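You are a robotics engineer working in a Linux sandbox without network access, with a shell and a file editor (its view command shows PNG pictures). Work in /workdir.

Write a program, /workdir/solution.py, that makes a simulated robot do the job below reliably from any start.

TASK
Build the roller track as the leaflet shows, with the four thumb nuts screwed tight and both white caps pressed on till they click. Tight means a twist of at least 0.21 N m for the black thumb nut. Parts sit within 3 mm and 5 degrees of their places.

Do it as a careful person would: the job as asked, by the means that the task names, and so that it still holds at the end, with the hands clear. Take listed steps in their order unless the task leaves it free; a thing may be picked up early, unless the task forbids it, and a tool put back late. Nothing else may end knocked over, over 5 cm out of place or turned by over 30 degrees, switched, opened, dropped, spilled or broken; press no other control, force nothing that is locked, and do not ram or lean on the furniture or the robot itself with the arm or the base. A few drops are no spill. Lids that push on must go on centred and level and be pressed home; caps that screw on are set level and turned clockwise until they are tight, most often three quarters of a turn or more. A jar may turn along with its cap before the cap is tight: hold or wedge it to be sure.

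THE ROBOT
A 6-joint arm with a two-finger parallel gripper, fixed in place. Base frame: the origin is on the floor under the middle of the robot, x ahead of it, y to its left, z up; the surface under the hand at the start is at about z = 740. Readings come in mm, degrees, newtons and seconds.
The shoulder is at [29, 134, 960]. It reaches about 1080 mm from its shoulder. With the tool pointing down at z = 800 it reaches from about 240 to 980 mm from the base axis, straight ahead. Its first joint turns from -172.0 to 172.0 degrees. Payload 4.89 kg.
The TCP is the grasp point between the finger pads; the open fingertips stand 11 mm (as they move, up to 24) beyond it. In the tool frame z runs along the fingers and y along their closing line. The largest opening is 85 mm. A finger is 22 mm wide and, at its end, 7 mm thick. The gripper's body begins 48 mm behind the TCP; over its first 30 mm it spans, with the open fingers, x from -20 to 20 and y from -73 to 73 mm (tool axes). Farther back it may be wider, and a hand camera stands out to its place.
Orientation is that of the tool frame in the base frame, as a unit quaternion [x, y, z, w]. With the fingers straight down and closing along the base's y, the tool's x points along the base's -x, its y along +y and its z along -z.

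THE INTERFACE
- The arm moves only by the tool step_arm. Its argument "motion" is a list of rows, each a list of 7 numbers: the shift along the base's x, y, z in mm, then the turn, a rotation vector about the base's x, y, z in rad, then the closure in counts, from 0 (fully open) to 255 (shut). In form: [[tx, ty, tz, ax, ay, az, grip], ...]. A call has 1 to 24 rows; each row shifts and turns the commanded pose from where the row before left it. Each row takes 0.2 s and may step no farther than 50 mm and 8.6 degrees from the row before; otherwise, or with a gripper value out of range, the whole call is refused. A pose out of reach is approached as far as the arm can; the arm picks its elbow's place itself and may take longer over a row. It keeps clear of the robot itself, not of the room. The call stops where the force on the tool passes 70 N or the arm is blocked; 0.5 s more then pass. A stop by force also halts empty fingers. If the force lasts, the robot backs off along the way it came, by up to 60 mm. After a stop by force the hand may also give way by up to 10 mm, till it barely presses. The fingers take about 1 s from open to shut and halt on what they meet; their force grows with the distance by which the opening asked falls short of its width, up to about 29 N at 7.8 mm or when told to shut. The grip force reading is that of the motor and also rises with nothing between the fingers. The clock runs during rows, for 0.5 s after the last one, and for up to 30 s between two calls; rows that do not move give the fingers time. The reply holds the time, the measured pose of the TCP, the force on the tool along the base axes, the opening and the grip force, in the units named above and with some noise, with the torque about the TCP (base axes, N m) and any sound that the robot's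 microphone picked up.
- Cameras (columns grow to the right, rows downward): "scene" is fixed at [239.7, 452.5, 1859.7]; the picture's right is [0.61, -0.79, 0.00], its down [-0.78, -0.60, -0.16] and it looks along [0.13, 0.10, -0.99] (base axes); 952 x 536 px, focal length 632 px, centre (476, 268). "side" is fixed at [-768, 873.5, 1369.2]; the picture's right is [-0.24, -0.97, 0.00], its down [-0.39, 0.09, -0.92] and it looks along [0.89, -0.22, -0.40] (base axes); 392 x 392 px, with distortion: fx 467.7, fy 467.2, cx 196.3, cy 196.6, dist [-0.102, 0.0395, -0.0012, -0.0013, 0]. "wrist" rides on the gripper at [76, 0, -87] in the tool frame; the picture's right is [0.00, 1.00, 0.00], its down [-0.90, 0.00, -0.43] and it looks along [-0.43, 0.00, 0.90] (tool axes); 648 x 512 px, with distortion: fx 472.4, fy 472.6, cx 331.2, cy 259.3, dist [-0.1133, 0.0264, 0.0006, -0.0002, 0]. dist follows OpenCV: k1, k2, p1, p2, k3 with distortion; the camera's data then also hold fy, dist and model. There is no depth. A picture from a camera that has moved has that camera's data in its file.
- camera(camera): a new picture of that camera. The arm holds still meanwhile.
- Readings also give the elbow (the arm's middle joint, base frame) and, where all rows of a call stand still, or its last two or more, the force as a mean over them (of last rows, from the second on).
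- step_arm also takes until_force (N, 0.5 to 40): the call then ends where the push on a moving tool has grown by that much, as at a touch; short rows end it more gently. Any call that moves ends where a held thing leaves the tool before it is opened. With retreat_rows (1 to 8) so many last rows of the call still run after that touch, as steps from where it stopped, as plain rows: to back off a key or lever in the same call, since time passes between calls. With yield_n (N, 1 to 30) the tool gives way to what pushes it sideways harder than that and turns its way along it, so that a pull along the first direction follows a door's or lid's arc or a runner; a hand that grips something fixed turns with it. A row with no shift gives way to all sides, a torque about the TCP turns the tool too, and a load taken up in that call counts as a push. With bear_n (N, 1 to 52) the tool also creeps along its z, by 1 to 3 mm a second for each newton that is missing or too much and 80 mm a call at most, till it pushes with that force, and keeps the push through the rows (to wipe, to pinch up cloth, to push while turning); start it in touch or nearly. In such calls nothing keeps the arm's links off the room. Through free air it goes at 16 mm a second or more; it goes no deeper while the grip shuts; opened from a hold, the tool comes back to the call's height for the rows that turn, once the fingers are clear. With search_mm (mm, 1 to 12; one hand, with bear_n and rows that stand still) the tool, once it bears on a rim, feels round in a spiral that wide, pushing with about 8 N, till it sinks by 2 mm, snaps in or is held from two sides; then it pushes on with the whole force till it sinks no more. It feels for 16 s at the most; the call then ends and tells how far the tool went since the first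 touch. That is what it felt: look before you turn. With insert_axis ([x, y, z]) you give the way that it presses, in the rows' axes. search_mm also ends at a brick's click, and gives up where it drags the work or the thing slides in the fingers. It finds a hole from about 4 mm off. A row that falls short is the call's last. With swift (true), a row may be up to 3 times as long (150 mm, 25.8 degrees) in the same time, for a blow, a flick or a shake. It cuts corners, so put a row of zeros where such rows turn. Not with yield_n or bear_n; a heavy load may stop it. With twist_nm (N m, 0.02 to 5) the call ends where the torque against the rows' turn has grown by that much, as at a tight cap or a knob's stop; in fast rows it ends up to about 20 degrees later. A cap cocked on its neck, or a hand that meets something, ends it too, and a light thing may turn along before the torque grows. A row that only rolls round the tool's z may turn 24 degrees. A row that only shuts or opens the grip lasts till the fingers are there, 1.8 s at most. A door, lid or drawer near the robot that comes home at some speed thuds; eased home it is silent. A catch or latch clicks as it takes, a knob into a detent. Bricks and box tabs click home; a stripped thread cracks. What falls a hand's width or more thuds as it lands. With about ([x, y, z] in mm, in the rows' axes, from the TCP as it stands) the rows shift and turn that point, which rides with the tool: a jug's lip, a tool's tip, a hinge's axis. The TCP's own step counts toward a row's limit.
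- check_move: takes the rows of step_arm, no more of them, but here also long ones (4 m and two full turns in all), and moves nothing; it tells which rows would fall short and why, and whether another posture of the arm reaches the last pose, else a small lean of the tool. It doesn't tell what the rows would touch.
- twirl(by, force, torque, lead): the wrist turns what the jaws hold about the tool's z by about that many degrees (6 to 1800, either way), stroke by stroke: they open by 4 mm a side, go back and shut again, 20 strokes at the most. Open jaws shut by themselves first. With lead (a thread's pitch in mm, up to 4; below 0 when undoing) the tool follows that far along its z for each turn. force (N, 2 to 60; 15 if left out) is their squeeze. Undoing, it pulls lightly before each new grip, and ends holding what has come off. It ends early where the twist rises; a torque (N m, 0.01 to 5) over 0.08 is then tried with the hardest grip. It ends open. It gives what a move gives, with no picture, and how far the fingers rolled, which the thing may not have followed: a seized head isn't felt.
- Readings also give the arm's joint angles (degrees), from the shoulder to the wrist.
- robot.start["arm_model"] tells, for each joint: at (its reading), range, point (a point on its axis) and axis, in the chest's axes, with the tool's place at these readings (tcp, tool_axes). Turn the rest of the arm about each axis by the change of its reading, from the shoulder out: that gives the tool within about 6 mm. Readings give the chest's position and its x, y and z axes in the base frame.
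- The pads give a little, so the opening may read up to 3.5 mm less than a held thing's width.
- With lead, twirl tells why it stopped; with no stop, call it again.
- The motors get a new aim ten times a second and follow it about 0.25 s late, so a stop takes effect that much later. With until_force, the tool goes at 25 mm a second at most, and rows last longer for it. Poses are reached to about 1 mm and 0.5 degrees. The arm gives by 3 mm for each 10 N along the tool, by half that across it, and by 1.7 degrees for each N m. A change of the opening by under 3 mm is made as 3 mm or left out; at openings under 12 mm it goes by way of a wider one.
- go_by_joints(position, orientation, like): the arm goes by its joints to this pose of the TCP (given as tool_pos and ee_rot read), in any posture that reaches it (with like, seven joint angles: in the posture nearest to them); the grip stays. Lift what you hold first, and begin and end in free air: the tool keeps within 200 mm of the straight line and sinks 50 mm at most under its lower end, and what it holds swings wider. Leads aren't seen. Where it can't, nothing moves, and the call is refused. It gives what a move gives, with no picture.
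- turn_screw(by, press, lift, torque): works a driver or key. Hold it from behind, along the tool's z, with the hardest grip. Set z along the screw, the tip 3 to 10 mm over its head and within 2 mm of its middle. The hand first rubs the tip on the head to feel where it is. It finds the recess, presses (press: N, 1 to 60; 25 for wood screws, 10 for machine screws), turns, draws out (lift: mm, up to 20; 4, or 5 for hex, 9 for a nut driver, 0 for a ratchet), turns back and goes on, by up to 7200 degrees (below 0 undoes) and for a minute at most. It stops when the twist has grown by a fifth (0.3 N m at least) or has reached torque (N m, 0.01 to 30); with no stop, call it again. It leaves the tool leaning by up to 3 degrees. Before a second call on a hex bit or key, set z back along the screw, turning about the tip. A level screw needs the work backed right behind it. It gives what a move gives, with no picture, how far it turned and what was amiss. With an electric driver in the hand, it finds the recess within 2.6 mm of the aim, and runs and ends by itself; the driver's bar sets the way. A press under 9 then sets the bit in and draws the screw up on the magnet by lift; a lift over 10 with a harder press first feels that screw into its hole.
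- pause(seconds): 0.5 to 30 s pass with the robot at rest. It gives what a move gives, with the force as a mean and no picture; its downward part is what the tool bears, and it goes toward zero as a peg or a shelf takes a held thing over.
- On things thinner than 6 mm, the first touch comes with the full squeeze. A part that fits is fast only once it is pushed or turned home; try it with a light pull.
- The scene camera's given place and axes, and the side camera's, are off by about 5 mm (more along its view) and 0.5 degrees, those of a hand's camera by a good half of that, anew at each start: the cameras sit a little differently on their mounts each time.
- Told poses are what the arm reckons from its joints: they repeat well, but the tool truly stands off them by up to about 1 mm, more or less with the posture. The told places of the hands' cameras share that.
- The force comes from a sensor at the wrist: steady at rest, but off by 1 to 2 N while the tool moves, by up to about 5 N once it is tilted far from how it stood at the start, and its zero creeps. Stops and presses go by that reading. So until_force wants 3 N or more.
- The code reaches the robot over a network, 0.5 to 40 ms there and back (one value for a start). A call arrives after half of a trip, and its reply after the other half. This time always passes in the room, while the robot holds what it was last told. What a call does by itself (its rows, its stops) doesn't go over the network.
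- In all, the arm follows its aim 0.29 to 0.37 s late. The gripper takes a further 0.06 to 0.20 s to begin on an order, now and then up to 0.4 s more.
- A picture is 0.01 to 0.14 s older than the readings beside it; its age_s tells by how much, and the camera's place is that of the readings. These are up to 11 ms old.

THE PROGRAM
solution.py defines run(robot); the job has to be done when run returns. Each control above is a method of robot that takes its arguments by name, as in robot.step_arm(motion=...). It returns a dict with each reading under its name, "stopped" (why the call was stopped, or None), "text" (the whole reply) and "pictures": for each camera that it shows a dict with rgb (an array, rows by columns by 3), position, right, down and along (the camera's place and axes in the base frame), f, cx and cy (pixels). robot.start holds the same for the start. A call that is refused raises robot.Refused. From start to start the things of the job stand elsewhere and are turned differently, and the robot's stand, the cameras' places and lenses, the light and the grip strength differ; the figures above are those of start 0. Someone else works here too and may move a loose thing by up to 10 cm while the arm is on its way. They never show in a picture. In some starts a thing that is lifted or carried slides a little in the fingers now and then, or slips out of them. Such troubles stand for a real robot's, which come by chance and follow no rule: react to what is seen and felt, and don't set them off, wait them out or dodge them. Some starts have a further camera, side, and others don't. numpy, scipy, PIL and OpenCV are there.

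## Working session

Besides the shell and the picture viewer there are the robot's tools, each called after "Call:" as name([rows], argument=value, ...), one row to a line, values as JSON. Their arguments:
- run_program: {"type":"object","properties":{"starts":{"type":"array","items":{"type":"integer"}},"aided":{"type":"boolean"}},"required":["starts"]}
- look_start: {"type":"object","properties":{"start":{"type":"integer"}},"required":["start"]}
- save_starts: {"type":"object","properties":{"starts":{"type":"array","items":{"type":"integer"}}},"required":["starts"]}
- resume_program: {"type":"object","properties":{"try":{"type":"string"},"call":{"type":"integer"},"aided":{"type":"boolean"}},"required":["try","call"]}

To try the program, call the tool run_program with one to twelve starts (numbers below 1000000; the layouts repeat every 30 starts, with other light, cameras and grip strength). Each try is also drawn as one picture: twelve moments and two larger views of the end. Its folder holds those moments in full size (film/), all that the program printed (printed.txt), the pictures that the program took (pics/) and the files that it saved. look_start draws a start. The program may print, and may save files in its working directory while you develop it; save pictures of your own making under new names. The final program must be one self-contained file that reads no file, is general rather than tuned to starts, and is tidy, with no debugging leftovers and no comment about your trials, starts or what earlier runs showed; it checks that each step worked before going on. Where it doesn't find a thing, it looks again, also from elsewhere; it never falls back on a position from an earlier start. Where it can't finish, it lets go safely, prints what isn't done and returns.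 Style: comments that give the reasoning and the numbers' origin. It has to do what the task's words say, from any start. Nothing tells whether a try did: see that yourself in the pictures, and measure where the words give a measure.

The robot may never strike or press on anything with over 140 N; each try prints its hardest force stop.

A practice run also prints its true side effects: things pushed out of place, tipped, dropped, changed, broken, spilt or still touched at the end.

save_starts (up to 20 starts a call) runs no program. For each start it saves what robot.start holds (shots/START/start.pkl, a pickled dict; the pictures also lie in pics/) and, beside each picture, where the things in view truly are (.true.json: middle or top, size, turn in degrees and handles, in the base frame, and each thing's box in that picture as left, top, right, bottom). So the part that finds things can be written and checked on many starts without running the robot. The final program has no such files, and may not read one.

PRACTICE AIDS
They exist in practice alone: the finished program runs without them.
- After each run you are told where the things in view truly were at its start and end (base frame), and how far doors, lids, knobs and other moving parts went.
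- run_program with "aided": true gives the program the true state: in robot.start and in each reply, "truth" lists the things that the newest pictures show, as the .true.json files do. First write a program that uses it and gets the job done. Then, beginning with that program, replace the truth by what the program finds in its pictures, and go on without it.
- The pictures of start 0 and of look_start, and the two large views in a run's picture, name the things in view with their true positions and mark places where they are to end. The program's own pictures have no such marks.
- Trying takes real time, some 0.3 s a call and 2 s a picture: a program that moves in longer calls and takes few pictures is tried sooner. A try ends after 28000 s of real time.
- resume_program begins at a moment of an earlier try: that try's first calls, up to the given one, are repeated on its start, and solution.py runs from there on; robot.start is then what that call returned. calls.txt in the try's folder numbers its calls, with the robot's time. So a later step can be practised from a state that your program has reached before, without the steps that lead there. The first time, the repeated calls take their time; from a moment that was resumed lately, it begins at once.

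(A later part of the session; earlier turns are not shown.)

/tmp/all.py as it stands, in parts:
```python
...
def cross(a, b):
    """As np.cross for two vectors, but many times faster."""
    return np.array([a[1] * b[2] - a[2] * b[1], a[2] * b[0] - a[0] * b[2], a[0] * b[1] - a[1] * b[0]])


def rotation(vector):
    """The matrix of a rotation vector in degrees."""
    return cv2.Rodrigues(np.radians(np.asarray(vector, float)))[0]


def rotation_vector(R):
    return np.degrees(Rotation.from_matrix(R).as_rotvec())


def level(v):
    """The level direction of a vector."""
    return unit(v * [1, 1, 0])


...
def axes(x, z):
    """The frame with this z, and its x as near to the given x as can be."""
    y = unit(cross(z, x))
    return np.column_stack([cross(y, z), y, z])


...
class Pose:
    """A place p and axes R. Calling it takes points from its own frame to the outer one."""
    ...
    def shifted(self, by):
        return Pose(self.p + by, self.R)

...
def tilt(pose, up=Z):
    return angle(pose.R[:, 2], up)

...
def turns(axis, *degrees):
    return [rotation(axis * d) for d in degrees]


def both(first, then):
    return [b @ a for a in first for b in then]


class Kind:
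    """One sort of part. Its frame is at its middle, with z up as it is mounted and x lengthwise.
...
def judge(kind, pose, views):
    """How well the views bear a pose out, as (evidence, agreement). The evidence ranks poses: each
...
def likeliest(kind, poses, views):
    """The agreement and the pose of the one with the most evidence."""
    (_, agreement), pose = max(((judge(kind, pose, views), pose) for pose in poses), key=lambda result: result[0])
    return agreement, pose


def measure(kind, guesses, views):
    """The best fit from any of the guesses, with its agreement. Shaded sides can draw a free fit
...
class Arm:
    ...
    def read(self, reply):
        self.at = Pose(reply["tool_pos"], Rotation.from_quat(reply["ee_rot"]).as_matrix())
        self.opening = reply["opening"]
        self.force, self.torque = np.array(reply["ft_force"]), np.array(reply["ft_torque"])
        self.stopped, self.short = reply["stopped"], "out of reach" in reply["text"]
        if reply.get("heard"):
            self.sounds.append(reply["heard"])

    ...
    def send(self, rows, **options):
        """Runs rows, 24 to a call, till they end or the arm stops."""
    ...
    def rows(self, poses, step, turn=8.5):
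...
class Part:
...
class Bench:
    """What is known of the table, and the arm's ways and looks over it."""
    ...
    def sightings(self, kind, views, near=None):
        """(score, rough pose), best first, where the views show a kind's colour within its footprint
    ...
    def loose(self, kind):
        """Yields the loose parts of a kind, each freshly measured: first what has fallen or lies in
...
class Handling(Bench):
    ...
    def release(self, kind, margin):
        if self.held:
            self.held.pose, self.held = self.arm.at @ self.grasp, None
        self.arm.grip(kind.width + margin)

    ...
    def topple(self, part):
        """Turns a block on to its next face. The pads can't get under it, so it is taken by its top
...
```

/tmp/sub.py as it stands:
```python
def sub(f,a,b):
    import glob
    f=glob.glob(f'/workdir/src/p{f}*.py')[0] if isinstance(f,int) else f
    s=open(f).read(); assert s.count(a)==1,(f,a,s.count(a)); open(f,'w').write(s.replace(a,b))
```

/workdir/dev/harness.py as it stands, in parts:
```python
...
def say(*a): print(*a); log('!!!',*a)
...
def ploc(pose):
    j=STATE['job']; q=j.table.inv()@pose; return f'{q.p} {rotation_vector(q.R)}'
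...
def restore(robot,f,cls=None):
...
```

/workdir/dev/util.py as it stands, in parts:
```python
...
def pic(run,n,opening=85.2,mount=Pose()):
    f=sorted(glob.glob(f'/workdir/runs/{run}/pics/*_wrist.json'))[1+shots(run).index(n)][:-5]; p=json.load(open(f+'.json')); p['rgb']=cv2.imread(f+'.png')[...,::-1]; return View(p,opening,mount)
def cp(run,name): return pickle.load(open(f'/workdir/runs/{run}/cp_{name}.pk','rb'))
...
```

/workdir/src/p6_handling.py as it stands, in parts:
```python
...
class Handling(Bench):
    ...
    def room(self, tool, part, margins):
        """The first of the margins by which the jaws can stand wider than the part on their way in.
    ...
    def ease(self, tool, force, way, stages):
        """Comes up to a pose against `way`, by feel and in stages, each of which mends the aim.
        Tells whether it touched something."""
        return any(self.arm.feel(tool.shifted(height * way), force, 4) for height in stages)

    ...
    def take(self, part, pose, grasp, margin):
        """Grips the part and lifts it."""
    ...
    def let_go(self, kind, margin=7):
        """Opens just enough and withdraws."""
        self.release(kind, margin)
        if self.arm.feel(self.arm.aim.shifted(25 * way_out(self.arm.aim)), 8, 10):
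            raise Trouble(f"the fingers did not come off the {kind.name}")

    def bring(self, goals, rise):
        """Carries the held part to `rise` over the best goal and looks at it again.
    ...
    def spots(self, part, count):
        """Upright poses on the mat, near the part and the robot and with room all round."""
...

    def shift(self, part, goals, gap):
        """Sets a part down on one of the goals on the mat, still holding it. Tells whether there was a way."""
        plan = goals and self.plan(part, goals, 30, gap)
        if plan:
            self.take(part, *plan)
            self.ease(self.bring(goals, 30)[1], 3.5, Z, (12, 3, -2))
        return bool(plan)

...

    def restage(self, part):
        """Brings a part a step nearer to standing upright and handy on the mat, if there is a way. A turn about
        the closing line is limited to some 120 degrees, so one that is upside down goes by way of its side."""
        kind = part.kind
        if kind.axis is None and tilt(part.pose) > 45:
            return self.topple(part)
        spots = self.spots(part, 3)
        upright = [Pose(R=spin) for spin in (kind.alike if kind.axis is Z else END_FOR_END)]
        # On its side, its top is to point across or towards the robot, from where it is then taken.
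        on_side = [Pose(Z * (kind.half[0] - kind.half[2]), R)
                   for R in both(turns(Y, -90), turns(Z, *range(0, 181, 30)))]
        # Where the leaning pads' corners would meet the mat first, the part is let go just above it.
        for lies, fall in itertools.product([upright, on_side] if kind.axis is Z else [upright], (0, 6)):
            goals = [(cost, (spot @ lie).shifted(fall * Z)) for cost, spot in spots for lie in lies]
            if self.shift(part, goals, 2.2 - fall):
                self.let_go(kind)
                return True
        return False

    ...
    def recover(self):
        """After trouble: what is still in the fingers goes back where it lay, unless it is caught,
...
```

View /workdir/runs/028_start91/fits/0073_inspect.jpg

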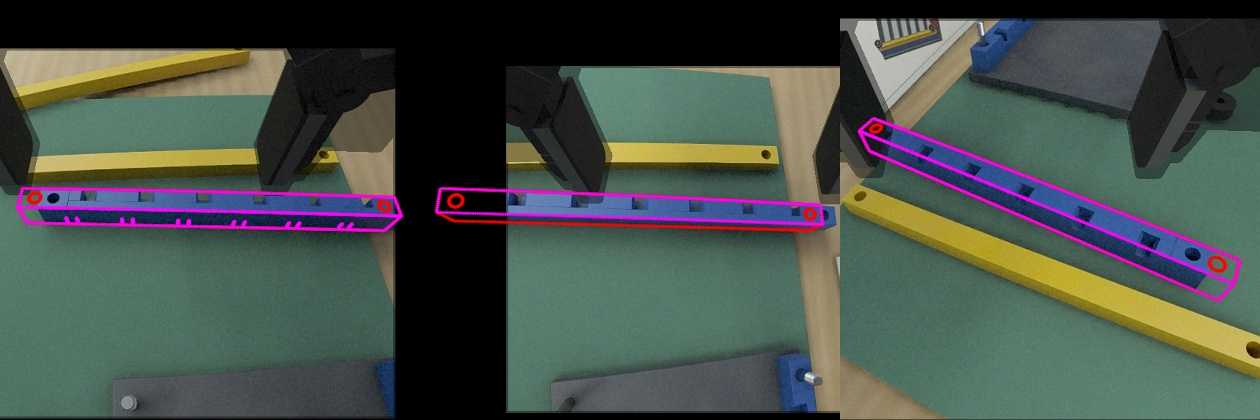

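```bash
cd /workdir && grep "^   #\(8[4-9]\|9[0-4]\|10[4-9]\|11[0-9]\|120\|13[6-9]\|14[0-6]\) " runs/028_start91/log.txt | cut -c1-200; cat dev/util.py | head -80
```

```text
   #84 t192/130 6  at [-238.4  -56.3   52.4] F [-1.3 -0.3  1.2] T [-0.05 -0.36  0.01] op 18.0/28 
   #86 t194/132 5 {'until_force': 3.5} at [-238.2  -56.    33.1] F [-1.1 -0.1  0.7] T [-0.05 -0.3   0.02] op 18.0/29 
   #87 t195/132 3 {'until_force': 3.5} at [-238.2  -56.    24.8] F [-1.1 -0.5  1.2] T [-0.02 -0.36 -0.01] op 18.0/29 
   #88 t196/133 2 {'until_force': 3.5} at [-237.7  -55.2   23.3] F [-1.1 -0.4  3.4] T [ 0.01 -0.3  -0.15] op 18.0/29 stopped in row 2: FORCE
   #89 t197/134 2  at [-237.7  -55.3   23.3] F [-0.8 -0.4  2.6] T [-0.  -0.3  0. ] op 22.4/0 
   #90 t200/136 9 {'until_force': 10} at [-216.7  -55.8   33.1] F [-1.2 -0.4  2.3] T [-0.01 -0.31 -0.03] op 22.4/0 
   #91 t201/137 2  at [-216.7  -55.8   33.1] F [-1.2 -0.3  2.3] T [-0.01 -0.33 -0.03] op 26.4/0 
   #92 t203/137 3 {'until_force': 8} at [-200.   -56.4   50.8] F [-1.1 -0.8  2.4] T [ 0.04 -0.33 -0.04] op 26.4/0 
   #93 t204/138 3  at [-199.2  -55.9  104. ] F [-1.3 -0.3  2.2] T [-0.02 -0.28 -0.01] op 26.4/0 
   #94 t206/138 2  at [-199.3  -56.   104. ] F [-1.2 -0.3  1.9] T [-0.05 -0.25  0.02] op 85.2/0 
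   #104 t230/155 2  at [-250.6  -44.8   70.8] F [-0.6 -0.7  1. ] T [ 0.07 -0.04 -0.03] op 39.6/0 
   #105 t232/156 7 {'until_force': 6} at [-250.6  -43.8   46.4] F [-0.5 -0.8  0.7] T [ 0.08 -0.04 -0.01] op 39.6/0 
   #106 t233/156 4 {'until_force': 6} at [-250.   -43.4   33.8] F [-0.4 -1.   0.9] T [ 0.1  -0.04 -0.02] op 39.6/0 
   #107 t234/157 3 {'until_force': 6} at [-250.3  -43.2   25.9] F [-0.2 -0.6  0.5] T [ 0.08 -0.01 -0.01] op 39.6/0 
   #108 t236/158 2  at [-250.3  -43.2   25.9] F [ 0.2 -0.9  0.8] T [0.01 0.03 0.  ] op 24.0/29 
   #109 t240/161 5 {'until_force': 8} at [-250.3  -43.2  112.9] F [-0.4 -0.6 -1. ] T [ 0.04 -0.   -0.03] op 24.0/29 
   #110 t243/162 11  at [-236.1  -58.2   52. ] F [ 0.4 -0.6 -1. ] T [0.13 0.17 0.04] op 24.0/28 
   #112 t245/164 5 {'until_force': 3.5} at [-236.5  -58.9   34.5] F [-0.  -1.  -0.6] T [0.16 0.18 0.07] op 24.0/29 
   #113 t246/165 3 {'until_force': 3.5} at [-236.8  -58.2   25.8] F [ 0.2 -0.4 -0.7] T [0.09 0.19 0.  ] op 24.0/29 
   #114 t248/166 2 {'until_force': 3.5} at [-237.   -58.    22.8] F [0.8 0.1 0.4] T [0.16 0.13 0.06] op 24.0/29 stopped in row 2: FORCE
   #115 t249/167 2  at [-237.   -58.1   22.8] F [ 0.4 -0.3  0.6] T [ 0.08  0.13 -0.01] op 28.4/0 
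   #116 t251/168 9 {'until_force': 10} at [-266.4  -58.9   32.4] F [ 0.4 -0.4  0.4] T [0.13 0.14 0.01] op 28.4/0 
   #117 t253/168 2  at [-266.4  -58.9   32.4] F [ 0.3 -0.3  0.3] T [ 0.11  0.14 -0.01] op 32.5/0 
   #118 t255/169 3 {'until_force': 8} at [-283.9  -58.7   50.3] F [ 0.7 -0.6  0.2] T [0.14 0.18 0.02] op 32.5/0 
   #119 t256/169 3  at [-283.6  -58.3  106.4] F [-0.  -0.1 -0.1] T [ 0.11  0.07 -0.02] op 32.5/0 
   #120 t258/170 2  at [-283.7  -58.4  106.4] F [ 0.  -0.3  0.1] T [0.13 0.08 0.  ] op 85.2/0 
   #136 t297/196 11  at [-236.8  -58.7   52.5] F [ 0.3 -0.1 -0.7] T [ 0.07  0.21 -0.02] op 24.0/29 
   #138 t299/198 5 {'until_force': 3.5} at [-235.9  -58.8   34.5] F [ 0.4 -0.1 -0.7] T [ 0.07  0.21 -0.02] op 24.0/29 
   #139 t300/199 3 {'until_force': 3.5} at [-236.   -58.8   25.2] F [ 0.4 -0.4 -0.9] T [0.11 0.18 0.02] op 24.0/29 
   #140 t302/200 2 {'until_force': 3.5} at [-236.8  -59.4   22.6] F [ 0.4 -0.3  1.6] T [ 0.08  0.18 -0.14] op 24.0/29 stopped in row 2: FORCE
   #141 t303/201 2  at [-236.9  -59.5   22.6] F [ 0.5 -0.2  0.9] T [0.08 0.21 0.  ] op 28.4/0 
   #142 t306/202 9 {'until_force': 10} at [-265.9  -59.5   32.6] F [ 1.  -0.6  0.6] T [0.13 0.25 0.04] op 28.4/0 
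   #143 t307/202 2  at [-265.9  -59.5   32.7] F [ 0.9 -0.5  0.5] T [0.13 0.23 0.03] op 32.5/0 
   #144 t309/203 3 {'until_force': 8} at [-283.7  -59.5   50.5] F [ 1.1 -0.1  0.5] T [0.11 0.24 0.01] op 32.5/0 
   #145 t310/203 3  at [-283.6  -59.6  106.1] F [ 0.5 -0.5  0.4] T [0.12 0.16 0.01] op 32.5/0 
   #146 t312/204 2  at [-283.6  -59.6  106. ] F [ 0.5 -0.2  0.6] T [0.1  0.2  0.01] op 85.2/0 
import pickle,sys,glob,json,time,os
for _f in sorted(glob.glob('/workdir/src/p*.py')): exec(compile(open(_f).read(),_f,'exec'))
np.set_printoptions(suppress=True,precision=2,linewidth=200)
def load(f,opening=85.2,mount=Pose()):
    p,r=pickle.load(open(f,'rb')); return View(p,opening,mount)
def canvas(v,sc=2,g=0.7):
    return cv2.resize((255*(v.rgb[...,::-1]/255)**g).astype(np.uint8),None,fx=sc,fy=sc,interpolation=cv2.INTER_CUBIC)
def dots(im,q,col,sc=2,r=1):
    for x,y in q:
        if abs(x)<2000 and abs(y)<2000: cv2.circle(im,(int(((x+.5)*sc-.5)*16),int(((y+.5)*sc-.5)*16)),r*16,col,-1,cv2.LINE_AA,4)
def save(f,ims,cols,flip=True):
    ims=[np.ascontiguousarray(i[::-1,::-1]) if flip else i for i in ims]
    while len(ims)%cols: ims.append(ims[0]*0)
    cv2.imwrite(f,np.vstack([np.hstack(ims[i:i+cols]) for i in range(0,len(ims),cols)]))
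def truth(s): return json.load(open(f'/workdir/shots/{s%30}/pics/000_scene.true.json'))['things']
def overlay(v,kind,pose,size=400,half=None,at=None,lines=True):
    q=v.project(pose(kind.points)); c=(q.max(0)+q.min(0))/2 if at is None else v.project(pose(at)); h=half or np.ptp(q,axis=0).max()/2+12
    sc=size/(2*h); M=np.array([[sc,0,size/2-sc*c[0]],[0,sc,size/2-sc*c[1]]])
    im=(255*(v.rgb[...,::-1]/255)**0.6); im=(im*(0.6+0.4*v.free[...,None])).astype(np.uint8); im=cv2.warpAffine(im,M,(size,size),flags=cv2.INTER_CUBIC)
    if lines:
      for sort,P,px,n,f,seen,good in match_lines(v,kind,pose,3):
        dots(im,px@M[:,:2].T+M[:,2],(0,0,255) if sort!='crease' else (255,0,255),1)
    return im
def pic(run,n,opening=85.2,mount=Pose()):
    f=sorted(glob.glob(f'/workdir/runs/{run}/pics/*_wrist.json'))[1+shots(run).index(n)][:-5]; p=json.load(open(f+'.json')); p['rgb']=cv2.imread(f+'.png')[...,::-1]; return View(p,opening,mount)
def cp(run,name): return pickle.load(open(f'/workdir/runs/{run}/cp_{name}.pk','rb'))
def run_of(s): return f'{18+s//10:03d}_start{s}'
def shots(run): return [int(l.split()[0]) for l in open(f'/workdir/runs/{run}/calls.txt') if 'camera' in l]
```

```bash
cd /workdir && cat > /tmp/t6.py <<'E'
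import sys; sys.path.insert(0,'/workdir/dev')
from util import *
run='028_start91'; d=cp(run,'0'); mount=Pose(*d['mount'])
views=[pic(run,n,85.2,mount) for n in (68,70,73)]
b=Bench.__new__(Bench); b.table=b.plate=Pose(*d['table']); b.parts=[]
for k,p,m,h in d['parts']:
    q=Part(KINDS[k],Pose(*p)); q.mounted=m; b.parts.append(q)
r=[q for q in b.parts if q.kind is RAIL and not q.mounted][0]
L=lambda p:(b.table.inv()@p)
print('survey',L(r.pose).p,'true',b.table.inv()([443,836,764]))
s=b.sightings(RAIL,views,r.pose.p); print([(round(sc,2),L(p).p) for sc,p in s])
rough=s[0][1]
t=time.time(); a,pose=measure(RAIL,[rough@Pose(R=l) for l in RAIL.lies],views); print(a,L(pose).p,rotation_vector(L(pose).R),judge(RAIL,pose,views),time.time()-t)
for sh in range(-32,33,8):
    out=[]
    for flip in both(turns(X,0,180),END_FOR_END):
        p=fit(RAIL,pose@Pose(sh*X,flip),views,FREE,NARROW); out.append((np.round(judge(RAIL,p,views),2),round((pose.inv()@p).p[0],1)))
    print(sh,out)
E
python /tmp/t6.py
```

```text
survey [-279.21  -16.33   -1.66] true [-277.46   -4.34   -2.23]
[(np.float64(0.66), array([-281.21,  -22.33,   -2.  ]))]
0.8012113926755672 [-279.37  -19.74   -1.42] [131.69 122.57   0.32] (np.float64(1081.3838642972707), np.float64(0.8012113926755672)) 3.796578884124756
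-32 [(array([990.03,   0.77]), np.float64(-30.2)), (array([997.48,   0.77]), np.float64(-30.4)), (array([1199.25,    0.77]), np.float64(-29.9)), (array([1003.39,    0.77]), np.float64(-30.0))]
-24 [(array([1003.39,    0.77]), np.float64(-22.5)), (array([1014.36,    0.77]), np.float64(-22.4)), (array([942.51,   0.77]), np.float64(-21.9)), (array([905.96,   0.77]), np.float64(-22.6))]
-16 [(array([1037.03,    0.79]), np.float64(-13.9)), (array([1024.18,    0.79]), np.float64(-14.1)), (array([917.44,   0.79]), np.float64(-14.2)), (array([921.44,   0.79]), np.float64(-13.6))]
-8 [(array([1064.41,    0.8 ]), np.float64(-8.8)), (array([1051.8,    0.8]), np.float64(-8.9)), (array([924.43,   0.8 ]), np.float64(-8.9)), (array([928.52,   0.79]), np.float64(-9.1))]
0 [(array([1079.76,    0.8 ]), np.float64(-0.2)), (array([1079.17,    0.8 ]), np.float64(0.1)), (array([945.47,   0.8 ]), np.float64(0.2)), (array([936.53,   0.8 ]), np.float64(0.3))]
8 [(array([1100.99,    0.82]), np.float64(8.2)), (array([1115.32,    0.82]), np.float64(9.1)), (array([1024.59,    0.82]), np.float64(9.6)), (array([991.71,   0.82]), np.float64(8.7))]
16 [(array([1248.54,    0.91]), np.float64(15.4)), (array([1247.5 ,    0.91]), np.float64(15.4)), (array([1487.12,    0.91]), np.float64(15.3)), (array([1276.68,    0.91]), np.float64(15.4))]
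24 [(array([1076.93,    0.84]), np.float64(22.7)), (array([1084.43,    0.84]), np.float64(22.8)), (array([1102.31,    0.83]), np.float64(24.3)), (array([987.06,   0.83]), np.float64(24.1))]
32 [(array([1023.82,    0.83]), np.float64(31.2)), (array([1028.55,    0.83]), np.float64(31.2)), (array([915.6 ,   0.83]), np.float64(30.7)), (array([908.48,   0.82]), np.float64(31.9))]
```

```bash
cd /workdir && cat > /tmp/e.py <<'E'
import sys; sys.path.insert(0,'/tmp')
from sub import sub
sub(5,'''        if kind is RAIL:                # four ways round share one outline, and only the notches tell them apart
            pose = likeliest(kind, [pose @ Pose(R=flip) for flip in both(turns(X, 0, 180), END_FOR_END)], views)[1]
''','''        if kind in (RAIL, BAR):
            # Long edges fit anywhere along their length, and a rail's four ways round share one
            # outline. Only ends, holes and notches tell, and a fit finds those within 4 mm.
            flips = both(turns(X, 0, 180), END_FOR_END) if kind is RAIL else turns(X, 0)
            guesses = [pose @ Pose(shift * X, flip) for shift in range(-40, 41, 8) for flip in flips]
            agreement, pose = likeliest(kind, [fit(kind, guess, views, FREE, NARROW) for guess in guesses], views)
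''')
sub(6,"self.release(lying, 4)","self.release(lying, 1)      # any looser, a wide block would rock back past the pad")
E
python /tmp/e.py; cat > solution.py <<'E'
import sys; sys.path.insert(0,'/workdir/dev')
from harness import *
def run(robot):
    job=restore(robot,'/workdir/runs/028_start91/cp_0.pk'); job.arm.closure=0; job.arm.aim=job.arm.at
    job.stale=True
    def upset(kind,n):
        for i in range(n):
            part=next(job.loose(kind)); say(kind.name,'tilt',round(tilt(part.pose)),ploc(part.pose))
            if tilt(part.pose)<45:
                # pretend upside down, so that it is tipped on its side
                part.pose=part.pose@Pose(R=rotation(X*180))
            say('  topple',job.topple(part))
    upset(RAIL,1)
    upset(STOP,4)
    upset(RAIL,4)
    part=next(job.loose(RAIL)); say('tilt',round(tilt(part.pose)))
    part=next(job.loose(STOP)); say('tilt',round(tilt(part.pose)))
E
```

```text
(no output)
```

Call:
resume_program(try="028_start91", call=94, aided=true)

```text
start 91: the program crashed; ended at 209 s after 1 calls; force stops 0; side effects: none; picture: runs/029_start91/film.png
truly, at the start (base frame, mm): notched rail middle [448.0, 759.0, 764.0], turned -135.0 degrees; guide bar middle [373.0, 840.0, 760.0], turned 45.0 degrees; notched rail middle [443.0, 836.0, 764.0], turned -139.0 degrees; guide bar middle [254.0, 906.0, 756.0], turned -117.0 degrees; track roller middle [722.0, 291.0, 766.0], turned 45.0 degrees; track roller middle [761.0, 330.0, 766.0], turned 45.0 degrees; track roller middle [800.0, 368.0, 766.0], turned 45.0 degrees; track roller middle [839.0, 407.0, 766.0], turned 45.0 degrees; track roller middle [878.0, 446.0, 766.0], turned 45.0 degrees; track roller middle [916.0, 485.0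, 766.0], turned 45.0 degrees; end stop middle [617.0, 462.0, 775.0], turned 45.0 degrees; black thumb nut middle [354.0, 599.0, 753.0], turned -76.0 degrees; black thumb nut middle [463.0, 623.0, 760.0], turned 96.0 degrees; black thumb nut middle [459.0, 528.0, 760.0], turned 13.0 degrees; black thumb nut middle [531.0, 487.0, 760.0], turned 120.0 degrees; pin cap middle [619.0, 389.0, 760.0], turned 32.0 degrees
truly, at the end (base frame, mm): notched rail middle [702.0, 701.0, 778.0], turned -45.0 degrees; guide bar middle [373.0, 840.0, 760.0], turned 45.0 degrees; notched rail middle [438.0, 791.0, 761.0], turned -136.0 degrees; guide bar middle [254.0, 906.0, 756.0], turned -117.0 degrees; track roller middle [722.0, 291.0, 766.0], turned 45.0 degrees; track roller middle [761.0, 330.0, 766.0], turned 45.0 degrees; track roller middle [800.0, 368.0, 766.0], turned 45.0 degrees; track roller middle [839.0, 407.0, 766.0], turned 45.0 degrees; track roller middle [878.0, 446.0, 766.0], turned 45.0 degrees; track roller middle [916.0, 485.0, 766.0], turned 45.0 degrees; end stop middle [617.0, 462.0, 775.0], turned 45.0 degrees; black thumb nut middle [354.0, 599.0, 753.0], turned -76.0 degrees; black thumb nut middle [463.0, 623.0, 760.0], turned 96.0 degrees; black thumb nut middle [459.0, 528.0, 760.0], turned 13.0 degrees; black thumb nut middle [531.0, 487.0, 760.0], turned 120.0 degrees; pin cap middle [619.0, 389.0, 760.0], turned 32.0 degrees
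Traceback (most recent call last):
  File "solution.py", line 13, in run
    upset(RAIL,1)
    ~~~~~^^^^^^^^
  File "solution.py", line 8, in upset
    part=next(job.loose(kind)); say(kind.name,'tilt',round(tilt(part.pose)),ploc(part.pose))
  File "/workdir/src/p5_bench.py", line 366, in loose
    self.survey(self.overview())
                ~~~~~~~~~~~~~^^
  File "/workdir/src/p5_bench.py", line 185, in overview
    return [self.look(self.table([x, -85, MAT_Z]), 430, heading, 15) for x in xs]
            ~~~~~~~~~^^^^^^^^^^^^^^^^^^^^^^^^^^^^^^^^^^^^^^^^^^^^^^^
  File "/workdir/src/p5_bench.py", line 177, in look
    self.travel(self.aloft(pose))
    ~~~~~~~~~~~^^^^^^^^^^^^^^^^^^
  File "/workdir/src/p5_bench.py", line 146, in travel
    arm.move(*way, goal, step=49)
    ~~~~~~~~^^^^^^^^^^^^^^^^^^^^^
  File "/workdir/src/p4_arm.py", line 108, in move
    raise Trouble(f"the arm fell short: {self.stopped or 'out of reach'}")
util.Trouble: the arm fell short: out of reach
```

```bash
cd /workdir && sed -i "s/job.arm.closure=0; job.arm.aim=job.arm.at/job.arm.closure=0; job.arm.read(robot.start); job.arm.aim=job.arm.at/" solution.py
```

```text
(no output)
```

Call:
resume_program(try="028_start91", call=94, aided=true)

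```text
start 91: the program crashed; ended at 370 s after 78 calls; force stops 0; side effects: none; picture: runs/030_start91/film.png
truly, at the start (base frame, mm): notched rail middle [448.0, 759.0, 764.0], turned -135.0 degrees; guide bar middle [373.0, 840.0, 760.0], turned 45.0 degrees; notched rail middle [443.0, 836.0, 764.0], turned -139.0 degrees; guide bar middle [254.0, 906.0, 756.0], turned -117.0 degrees; track roller middle [722.0, 291.0, 766.0], turned 45.0 degrees; track roller middle [761.0, 330.0, 766.0], turned 45.0 degrees; track roller middle [800.0, 368.0, 766.0], turned 45.0 degrees; track roller middle [839.0, 407.0, 766.0], turned 45.0 degrees; track roller middle [878.0, 446.0, 766.0], turned 45.0 degrees; track roller middle [916.0, 485.0, 766.0], turned 45.0 degrees; end stop middle [617.0, 462.0, 775.0], turned 45.0 degrees; black thumb nut middle [354.0, 599.0, 753.0], turned -76.0 degrees; black thumb nut middle [463.0, 623.0, 760.0], turned 96.0 degrees; black thumb nut middle [459.0, 528.0, 760.0], turned 13.0 degrees; black thumb nut middle [531.0, 487.0, 760.0], turned 120.0 degrees; pin cap middle [619.0, 389.0, 760.0], turned 32.0 degrees
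truly, at the end (base frame, mm): notched rail middle [702.0, 701.0, 778.0], turned -45.0 degrees; guide bar middle [373.0, 840.0, 760.0], turned 45.0 degrees; notched rail middle [426.0, 780.0, 761.0], turned -135.0 degrees; guide bar middle [254.0, 906.0, 756.0], turned -117.0 degrees; track roller middle [722.0, 291.0, 766.0], turned 45.0 degrees; track roller middle [761.0, 330.0, 766.0], turned 45.0 degrees; track roller middle [800.0, 368.0, 766.0], turned 45.0 degrees; track roller middle [839.0, 407.0, 766.0], turned 45.0 degrees; track roller middle [878.0, 446.0, 766.0], turned 45.0 degrees; track roller middle [916.0, 485.0, 766.0], turned 45.0 degrees; end stop middle [611.0, 468.0, 760.0], turned 32.0 degrees; black thumb nut middle [354.0, 599.0, 753.0], turned -76.0 degrees; black thumb nut middle [463.0, 623.0, 760.0], turned 96.0 degrees; black thumb nut middle [459.0, 528.0, 760.0], turned 13.0 degrees; black thumb nut middle [531.0, 487.0, 760.0], turned 120.0 degrees; pin cap middle [619.0, 389.0, 760.0], turned 32.0 degrees
rail tilt 90 [-249.96  -39.77   -4.72] [69.44 68.63 69.07]
  topple True
end stop tilt 0 [ 109.67 -145.16    9.41] [ 0.38 -0.12 -0.15]
  topple True
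end stop tilt 90 [ 100.45 -157.26   -5.94] [90.32 -0.01  0.17]
Traceback (most recent call last):
  File "solution.py", line 14, in run
    upset(STOP,4)
    ~~~~~^^^^^^^^
  File "solution.py", line 12, in upset
    say('  topple',job.topple(part))
                   ~~~~~~~~~~^^^^^^
  File "/workdir/dev/harness.py", line 61, in g
    try: r=f(self,*a,**k)
           ~^^^^^^^^^^^^^
  File "/workdir/src/p6_handling.py", line 223, in topple
    if not self.shift(stand_in, goals, -np.inf):
           ~~~~~~~~~~^^^^^^^^^^^^^^^^^^^^^^^^^^
  File "/workdir/src/p6_handling.py", line 202, in shift
    self.take(part, *plan)
    ~~~~~~~~~^^^^^^^^^^^^^
  File "/workdir/dev/harness.py", line 61, in g
    try: r=f(self,*a,**k)
           ~^^^^^^^^^^^^^
  File "/workdir/src/p6_handling.py", line 128, in take
    raise Trouble(f"the fingers did not get round the {kind.name}")
util.Trouble: the fingers did not get round the end stop
```

```bash
cd /workdir && sed -n '/> topple rail/,/> inspect end/p' runs/030_start91/log.txt | cut -c1-180; tail -32 runs/030_start91/log.txt | head -22 | cut -c1-180; ls runs/030_start91/fits runs/030_start91/film
```

```text
> topple rail
> plan rail  30 -inf
< plan [0.2s] tool [-250.14  -43.99   25.6 ] tilt 10 roll 12 pitch 10 grasp [-4.16  0.   30.33] margin 16
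> take rail   16
   #86 t264/53 13  at [-250.3  -43.4   70.9] F [-0.1 -0.8  0.9] T [0.09 0.02 0.  ] op 85.2/0 
  fit[take] rail 0.97 [-249.8   -39.89   -4.61] [ 0.01 -0.25 89.37] d=[-0.11 -0.16  0.11] [ 0.1  -0.06 -0.07]
    TRUE-est (own axes) [ 0.2 -0.6 -0.6] {'yaw': -136.0, 'tilt': 90, 'foot_top_z': [752.0, 770.0]}
   #88 t266/55 2  at [-250.3  -43.4   70.9] F [-0.1 -0.9  0.8] T [ 0.12 -0.01  0.  ] op 39.6/0 
   #89 t268/56 7 {'until_force': 6} at [-250.6  -44.5   45.3] F [-0.1 -0.4  0.7] T [ 0.01  0.01 -0.01] op 39.6/0 
   #90 t269/56 3 {'until_force': 6} at [-250.3  -44.4   33.3] F [-0.4 -0.9  0.7] T [ 0.08 -0.01 -0.02] op 39.6/0 
   #91 t270/56 2 {'until_force': 6} at [-250.5  -44.5   26. ] F [-0.4 -0.6  0.8] T [ 0.04 -0.01  0.  ] op 39.6/0 
   #92 t272/58 2  at [-250.3  -44.5   26. ] F [-0.  -0.5  1. ] T [-0.01 -0.01 -0.06] op 24.0/30 
   #93 t276/60 5 {'until_force': 8} at [-250.2  -44.4  113.3] F [-0.4 -0.9 -1.1] T [ 0.1  -0.01 -0.02] op 24.0/29 
> bring  30
   #94 t279/62 11  at [-281.2  -59.4   52.4] F [ 0.4 -0.4 -0.5] T [0.11 0.22 0.03] op 24.0/29 
  fit[has_slid] rail 0.93 [-260.04  -54.92   30.61] [-35.01 -34.82  84.87] d=[0.03 0.47 0.21] [-0.03  0.1  -0.24]
    TRUE-est (own axes) [-0.3 -0.3 -0.3] {'yaw': -135.0, 'tilt': 46, 'foot_top_z': [781.0, 812.0]}
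   #96 t281/64 5 {'until_force': 3.5} at [-281.1  -60.    34.6] F [ 0.1 -0.7 -0.8] T [0.13 0.18 0.05] op 24.0/29 
   #97 t282/64 3 {'until_force': 3.5} at [-281.1  -59.6   25.6] F [ 0.1 -0.1 -0.5] T [ 0.08  0.21 -0.02] op 24.0/29 
   #98 t284/65 2 {'until_force': 3.5} at [-281.7  -60.1   22.5] F [0.1 0.4 1. ] T [0.1  0.18 0.06] op 24.0/29 stopped in row 2: FORCE
   #99 t285/66 2  at [-281.7  -60.2   22.4] F [ 0.4 -0.3  0.7] T [0.1  0.2  0.01] op 25.2/0 
   #100 t288/67 9 {'until_force': 10} at [-310.7  -60.9   33.2] F [ 0.9 -0.1  0.5] T [ 0.09  0.22 -0.01] op 25.7/0 
> let_go rail 8
   #101 t290/69 2  at [-310.6  -61.    33.1] F [ 0.9 -0.2  0.5] T [ 0.08  0.19 -0.01] op 32.5/0 
   #102 t291/70 3 {'until_force': 8} at [-310.6  -61.    33.1] F [ 0.7 -0.1  0.7] T [ 0.08  0.18 -0.02] op 32.5/0 out of reach, approached as far as the arm can: row 1 (row 1: join
!!!   topple True
> inspect end stop
   #125 t334/96 9 {'until_force': 10} at [ 100.3 -187.5   48.9] F [-1.6 -1.1  2.6] T [-0.18 -0.04 -0.21] op 17.2/0 
> let_go end stop 8
   #126 t336/96 2  at [ 100.3 -187.5   49. ] F [-1.6 -1.1  2.8] T [-0.16 -0.04 -0.22] op 24.5/0 
   #127 t338/97 3 {'until_force': 8} at [ 100.  -205.9   66.7] F [-1.5 -1.6  2.9] T [-0.15 -0.02 -0.21] op 24.5/0 
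!!!   topple True
> inspect end stop
   #128 t339/97 2  at [ 100.  -205.8  102.5] F [-1.5 -1.5  2.6] T [-0.15 -0.04 -0.21] op 24.5/0 
   #129 t341/98 2  at [ 100.  -205.7  102.5] F [-1.5 -1.4  2.6] T [-0.13 -0.04 -0.21] op 85.2/0 
   #130 t344/99 12  at [  76.8 -166.2  108.3] F [ 0.1 -0.3  0.1] T [-0.03  0.04  0.01] op 85.2/0 
   #132 t346/100 10  at [  98.  -176.3  108. ] F [ 0.2 -0.1  0.1] T [0.   0.04 0.01] op 85.2/0 
   #134 t349/102 10  at [ 120.6 -168.8  108. ] F [-0.3 -0.1  0.2] T [ 0.01 -0.08  0.01] op 85.2/0 
  fit[inspect] end stop 0.94 [ 100.45 -157.26   -5.94] [90.32 -0.01  0.17] 
    TRUE-est (own axes) [ 0.3 -0.3  0.7] {'yaw': 32.0, 'tilt': 90, 'foot_top_z': [752.0, 768.0]}
< inspect [7.0s] True [ 100.45 -157.26   -5.94] [90.32 -0.01  0.17]
!!! end stop tilt 90 [ 100.45 -157.26   -5.94] [90.32 -0.01  0.17]
> topple end stop
> plan end stop  30 -inf
< plan [1.5s] tool [ 100.39 -157.42   21.5 ] tilt 0 roll 74 pitch 0 grasp [ 0.    0.   27.44] margin 16
> take end stop   16
   #136 t357/108 22  at [ 100.6 -157.2   66.6] F [0.4 0.1 0.1] T [-0.01  0.07  0.02] op 85.2/0 
  fit[take] end stop 0.99 [ 100.87 -157.39   -5.67] [0.1  0.22 0.13] d=[ 0.42 -0.13  0.27] [-0.23  0.33  0.03]
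    TRUE-est (own axes) [-0.1 -0.6 -0.6] {'yaw': 32.0, 'tilt': 90, 'foot_top_z': [752.0, 768.0]}
runs/030_start91/film:
00_204s.png
01_215s.png
02_237s.png
03_264s.png
04_279s.png
05_294s.png
06_294s.png
07_310s.png
08_328s.png
09_346s.png
10_366s.png
11_370s.png

runs/030_start91/fits:
0085_inspect.jpg
0087_take.jpg
0095_has_slid.jpg
0110_inspect.jpg
0112_take.jpg
0120_has_slid.jpg
0135_inspect.jpg
0137_take.jpg
```

```bash
cd /workdir && tail -11 runs/030_start91/log.txt | cut -c1-200; grep "#102" runs/030_start91/log.txt; python - <<'E'
import cv2,numpy as np,glob
ims=[cv2.imread(f) for f in ['runs/030_start91/film/05_294s.png','runs/030_start91/film/06_294s.png']]
print([i.shape for i in ims])
E
```

```text
    TRUE-est (own axes) [-0.1 -0.6 -0.6] {'yaw': 32.0, 'tilt': 90, 'foot_top_z': [752.0, 768.0]}
   #138 t359/109 2  at [ 100.6 -157.2   66.6] F [0.2 0.  0.2] T [-0.04  0.06  0.01] op 62.4/0 
   #139 t361/110 7 {'until_force': 6} at [ 100.3 -157.5   41.2] F [ 0.1 -0.1  0.4] T [0.01 0.04 0.02] op 62.4/0 
   #140 t362/110 3 {'until_force': 6} at [ 100.3 -157.3   29.8] F [0.  0.3 0.3] T [-0.04  0.03  0.01] op 62.4/0 
   #141 t363/111 3 {'until_force': 6} at [ 100.1 -157.5   21.5] F [0.2 0.1 0.4] T [-0.01  0.03  0.02] op 62.4/0 
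   #142 t366/113 2  at [ 100.5 -157.4   26.1] F [-0.  -1.8  7.1] T [0.01 0.09 0.  ] op 0.0/19 
> let_go end stop 16
   #143 t368/115 2  at [ 100.5 -157.5   26.1] F [ 0.  -0.2  0.5] T [ 0.03 -0.    0.01] op 61.5/0 
   #144 t370/115 3 {'until_force': 8} at [ 100.2 -157.9   46.4] F [-0.  -0.1 -0.3] T [ 0.02  0.02 -0.01] op 61.5/0 
! take: the fingers did not get round the end stop
! topple: the fingers did not get round the end stop
   #102 t291/70 3 {'until_force': 8} at [-310.6  -61.    33.1] F [ 0.7 -0.1  0.7] T [ 0.08  0.18 -0.02] op 32.5/0 out of reach, approached as far as the arm can: row 1 (row 1: joint 3 at its end (1 is at the shoulder); short by 8.0 mm and 0.0 degrees)
[(400, 640, 3), (400, 640, 3)]
```

View /workdir/runs/030_start91/fits/0095_has_slid.jpg

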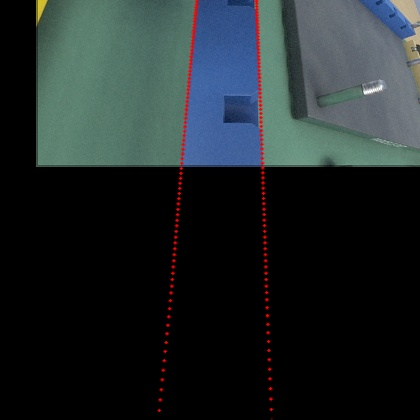

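```bash
cd /workdir && cat > /tmp/e.py <<'E'
import sys,re; sys.path.insert(0,'/tmp')
from sub import sub
f='/workdir/src/p6_handling.py'; s=open(f).read()
a=s.index('    def shift(self, part, goals, gap):'); b=s.index('    def restage(self, part):')
s=s[:a]+'''    def shift(self, part, goals, gap, rise=30):
        """Sets a part down on one of the goals on the mat, still holding it. Tells whether there was a way."""
        plan = goals and self.plan(part, goals, rise, gap)
        if plan:
            self.take(part, *plan)
            self.ease(self.bring(goals, rise)[1], 3.5, Z, (12, 3, -2))
        return bool(plan)

    def topple(self, part):
        """Turns a block on to its next face. The pads can't get under it, so it is taken by its top 7 mm
        and stood on one edge at 30 degrees, as far as the lower finger has room. The jaws loosen, and
        as the hand draws away on an arc round that edge, the upper pad tips the block over."""
        depth, lean = 7, 30
        kind, (_, y, z) = part.kind, part.pose.R.T
        on_side = abs(y[2]) > abs(z[2])
        up, fall = (np.sign(y[2]) * y, -z) if on_side else (-z, y)
        length, width, height = 2 * kind.half[[0, 2, 1] if on_side else [0, 1, 2]]
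        lying = Kind(kind.name, kind.colour, 1, (length, width, height), band=(height / 2 - depth, height / 2), lies=[],
                     alike=turns(Z, 0) if on_side and kind is RAIL else END_FOR_END)
        stand_in = Part(lying, Pose(part.pose.p, axes(cross(fall, up), up)))
        roll = rotation(X * -lean)      # its top goes towards its +y
        lift = -(lying.corners @ roll[2]).min() - kind.half[2]
        goals = [(cost, spot @ Pose(lift * Z, end @ roll))
                 for cost, spot in self.spots(part, 12) for end in END_FOR_END]
        self.parts[self.parts.index(part)] = stand_in
        try:
            if not self.shift(stand_in, goals, -np.inf, 70):        # reach is needed for the drawing away
                return False
            self.release(lying, 2)      # any looser, a wide block would rock back past the pad
            spoke = np.array([0, -width, height - depth])           # from the edge to the upper pad's tip
            arc = np.linspace(0, np.degrees(np.arctan2(width, height)) + 15 - lean, 6)      # 15 past the balance
            poses = [self.arm.aim.shifted(stand_in.pose.R @ (R @ spoke - spoke)) for R in turns(-X, *arc[1:])]
            away = poses[-1].shifted(12 * (level(stand_in.pose.R[:, 1]) + Z))
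            self.arm.send(self.arm.rows(poses + [away], 3), until_force=10)
            self.let_go(lying, 8)
            return True
        finally:
            self.parts[self.parts.index(stand_in)] = part
            part.pose = stand_in.pose

'''+s[b:]
open(f,'w').write(s)
E
python /tmp/e.py; cat > solution.py <<'E'
import sys; sys.path.insert(0,'/workdir/dev')
from harness import *
def run(robot):
    job=restore(robot,'/workdir/runs/028_start91/cp_0.pk'); job.arm.closure=0; job.arm.read(robot.start); job.arm.aim=job.arm.at
    job.stale=True
    def upset(kind,n):
        for i in range(n+1):
            part=next(job.loose(kind)); say(kind.name,'tilt',round(tilt(part.pose)),ploc(part.pose))
            if i==n: break
            if tilt(part.pose)<45:
                part.pose=part.pose@Pose(R=rotation(X*180))
            try: say('  topple',job.topple(part))
            except Trouble as e: say(e); job.recover()
    upset(RAIL,5)
    upset(STOP,4)
    upset(BAR,4)
E
```

```text
(no output)
```

Call:
resume_program(try="028_start91", call=94, aided=true)

```text
start 91: the program ran to its end; ended at 973 s after 372 calls; force stops 0; side effects: none; picture: runs/031_start91/film.png
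truly, at the start (base frame, mm): notched rail middle [448.0, 759.0, 764.0], turned -135.0 degrees; guide bar middle [373.0, 840.0, 760.0], turned 45.0 degrees; notched rail middle [443.0, 836.0, 764.0], turned -139.0 degrees; guide bar middle [254.0, 906.0, 756.0], turned -117.0 degrees; track roller middle [722.0, 291.0, 766.0], turned 45.0 degrees; track roller middle [761.0, 330.0, 766.0], turned 45.0 degrees; track roller middle [800.0, 368.0, 766.0], turned 45.0 degrees; track roller middle [839.0, 407.0, 766.0], turned 45.0 degrees; track roller middle [878.0, 446.0, 766.0], turned 45.0 degrees; track roller middle [916.0, 485.0, 766.0], turned 45.0 degrees; end stop middle [617.0, 462.0, 775.0], turned 45.0 degrees; black thumb nut middle [354.0, 599.0, 753.0], turned -76.0 degrees; black thumb nut middle [463.0, 623.0, 760.0], turned 96.0 degrees; black thumb nut middle [459.0, 528.0, 760.0], turned 13.0 degrees; black thumb nut middle [531.0, 487.0, 760.0], turned 120.0 degrees; pin cap middle [619.0, 389.0, 760.0], turned 32.0 degrees
truly, at the end (base frame, mm): notched rail middle [702.0, 701.0, 778.0], turned -45.0 degrees; guide bar middle [365.0, 843.0, 760.0], turned 45.0 degrees; notched rail middle [409.0, 798.0, 764.0], turned -135.0 degrees; guide bar middle [254.0, 906.0, 756.0], turned -117.0 degrees; track roller middle [722.0, 291.0, 766.0], turned 45.0 degrees; track roller middle [761.0, 330.0, 766.0], turned 45.0 degrees; track roller middle [800.0, 368.0, 766.0], turned 45.0 degrees; track roller middle [839.0, 407.0, 766.0], turned 45.0 degrees; track roller middle [878.0, 446.0, 766.0], turned 45.0 degrees; track roller middle [916.0, 485.0, 766.0], turned 45.0 degrees; end stop middle [395.0, 707.0, 760.0], turned 34.0 degrees;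 black thumb nut middle [354.0, 599.0, 753.0], turned -77.0 degrees; black thumb nut middle [463.0, 623.0, 760.0], turned 96.0 degrees; black thumb nut middle [459.0, 528.0, 760.0], turned 13.0 degrees; black thumb nut middle [531.0, 487.0, 760.0], turned 120.0 degrees; pin cap middle [619.0, 389.0, 760.0], turned 32.0 degrees
rail tilt 90 [-249.91  -39.71   -4.64] [69.4  68.59 69.1 ]
  topple True
rail tilt 0 [-275.33  -54.85   -1.43] [-0.09 -0.26 89.78]
  topple True
rail tilt 90 [-246.14  -54.46   -4.71] [69.22 69.07 69.44]
  topple True
rail tilt 0 [-275.48  -55.32   -1.73] [-0.03 -0.19 90.09]
  topple True
rail tilt 90 [-245.13  -54.94   -4.71] [69.09 69.2  69.64]
  topple True
rail tilt 0 [-275.59  -54.92   -1.81] [-0.01 -0.19 90.01]
end stop tilt 1 [ 109.7  -145.16    9.38] [ 0.49 -0.15 -0.12]
  topple True
end stop tilt 90 [-196.89 -129.31   -5.64] [69.17 69.44 69.69]
  topple True
end stop tilt 90 [-220.95 -129.29   -5.65] [69.9  68.17 68.37]
  topple True
end stop tilt 90 [-221.17 -129.31   -5.4 ] [69.8  68.17 68.5 ]
  topple True
end stop tilt 90 [-220.84 -129.38   -5.52] [69.66 68.35 68.67]
guide bar tilt 0 [-330.28  -50.84   -5.15] [ 0.09 -0.18 89.98]
  topple True
guide bar tilt 0 [-355.12  -54.65   -6.14] [ 0.15 -0.03 90.05]
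  topple True
guide bar tilt 90 [-336.71  -55.79   -4.24] [69.58 69.28 69.12]
  topple True
guide bar tilt 90 [-353.71  -54.78   -4.72] [69.76 69.18 68.94]
  topple True
guide bar tilt 0 [-338.41  -54.99   -5.5 ] [ 0.29  0.08 89.7 ]
```

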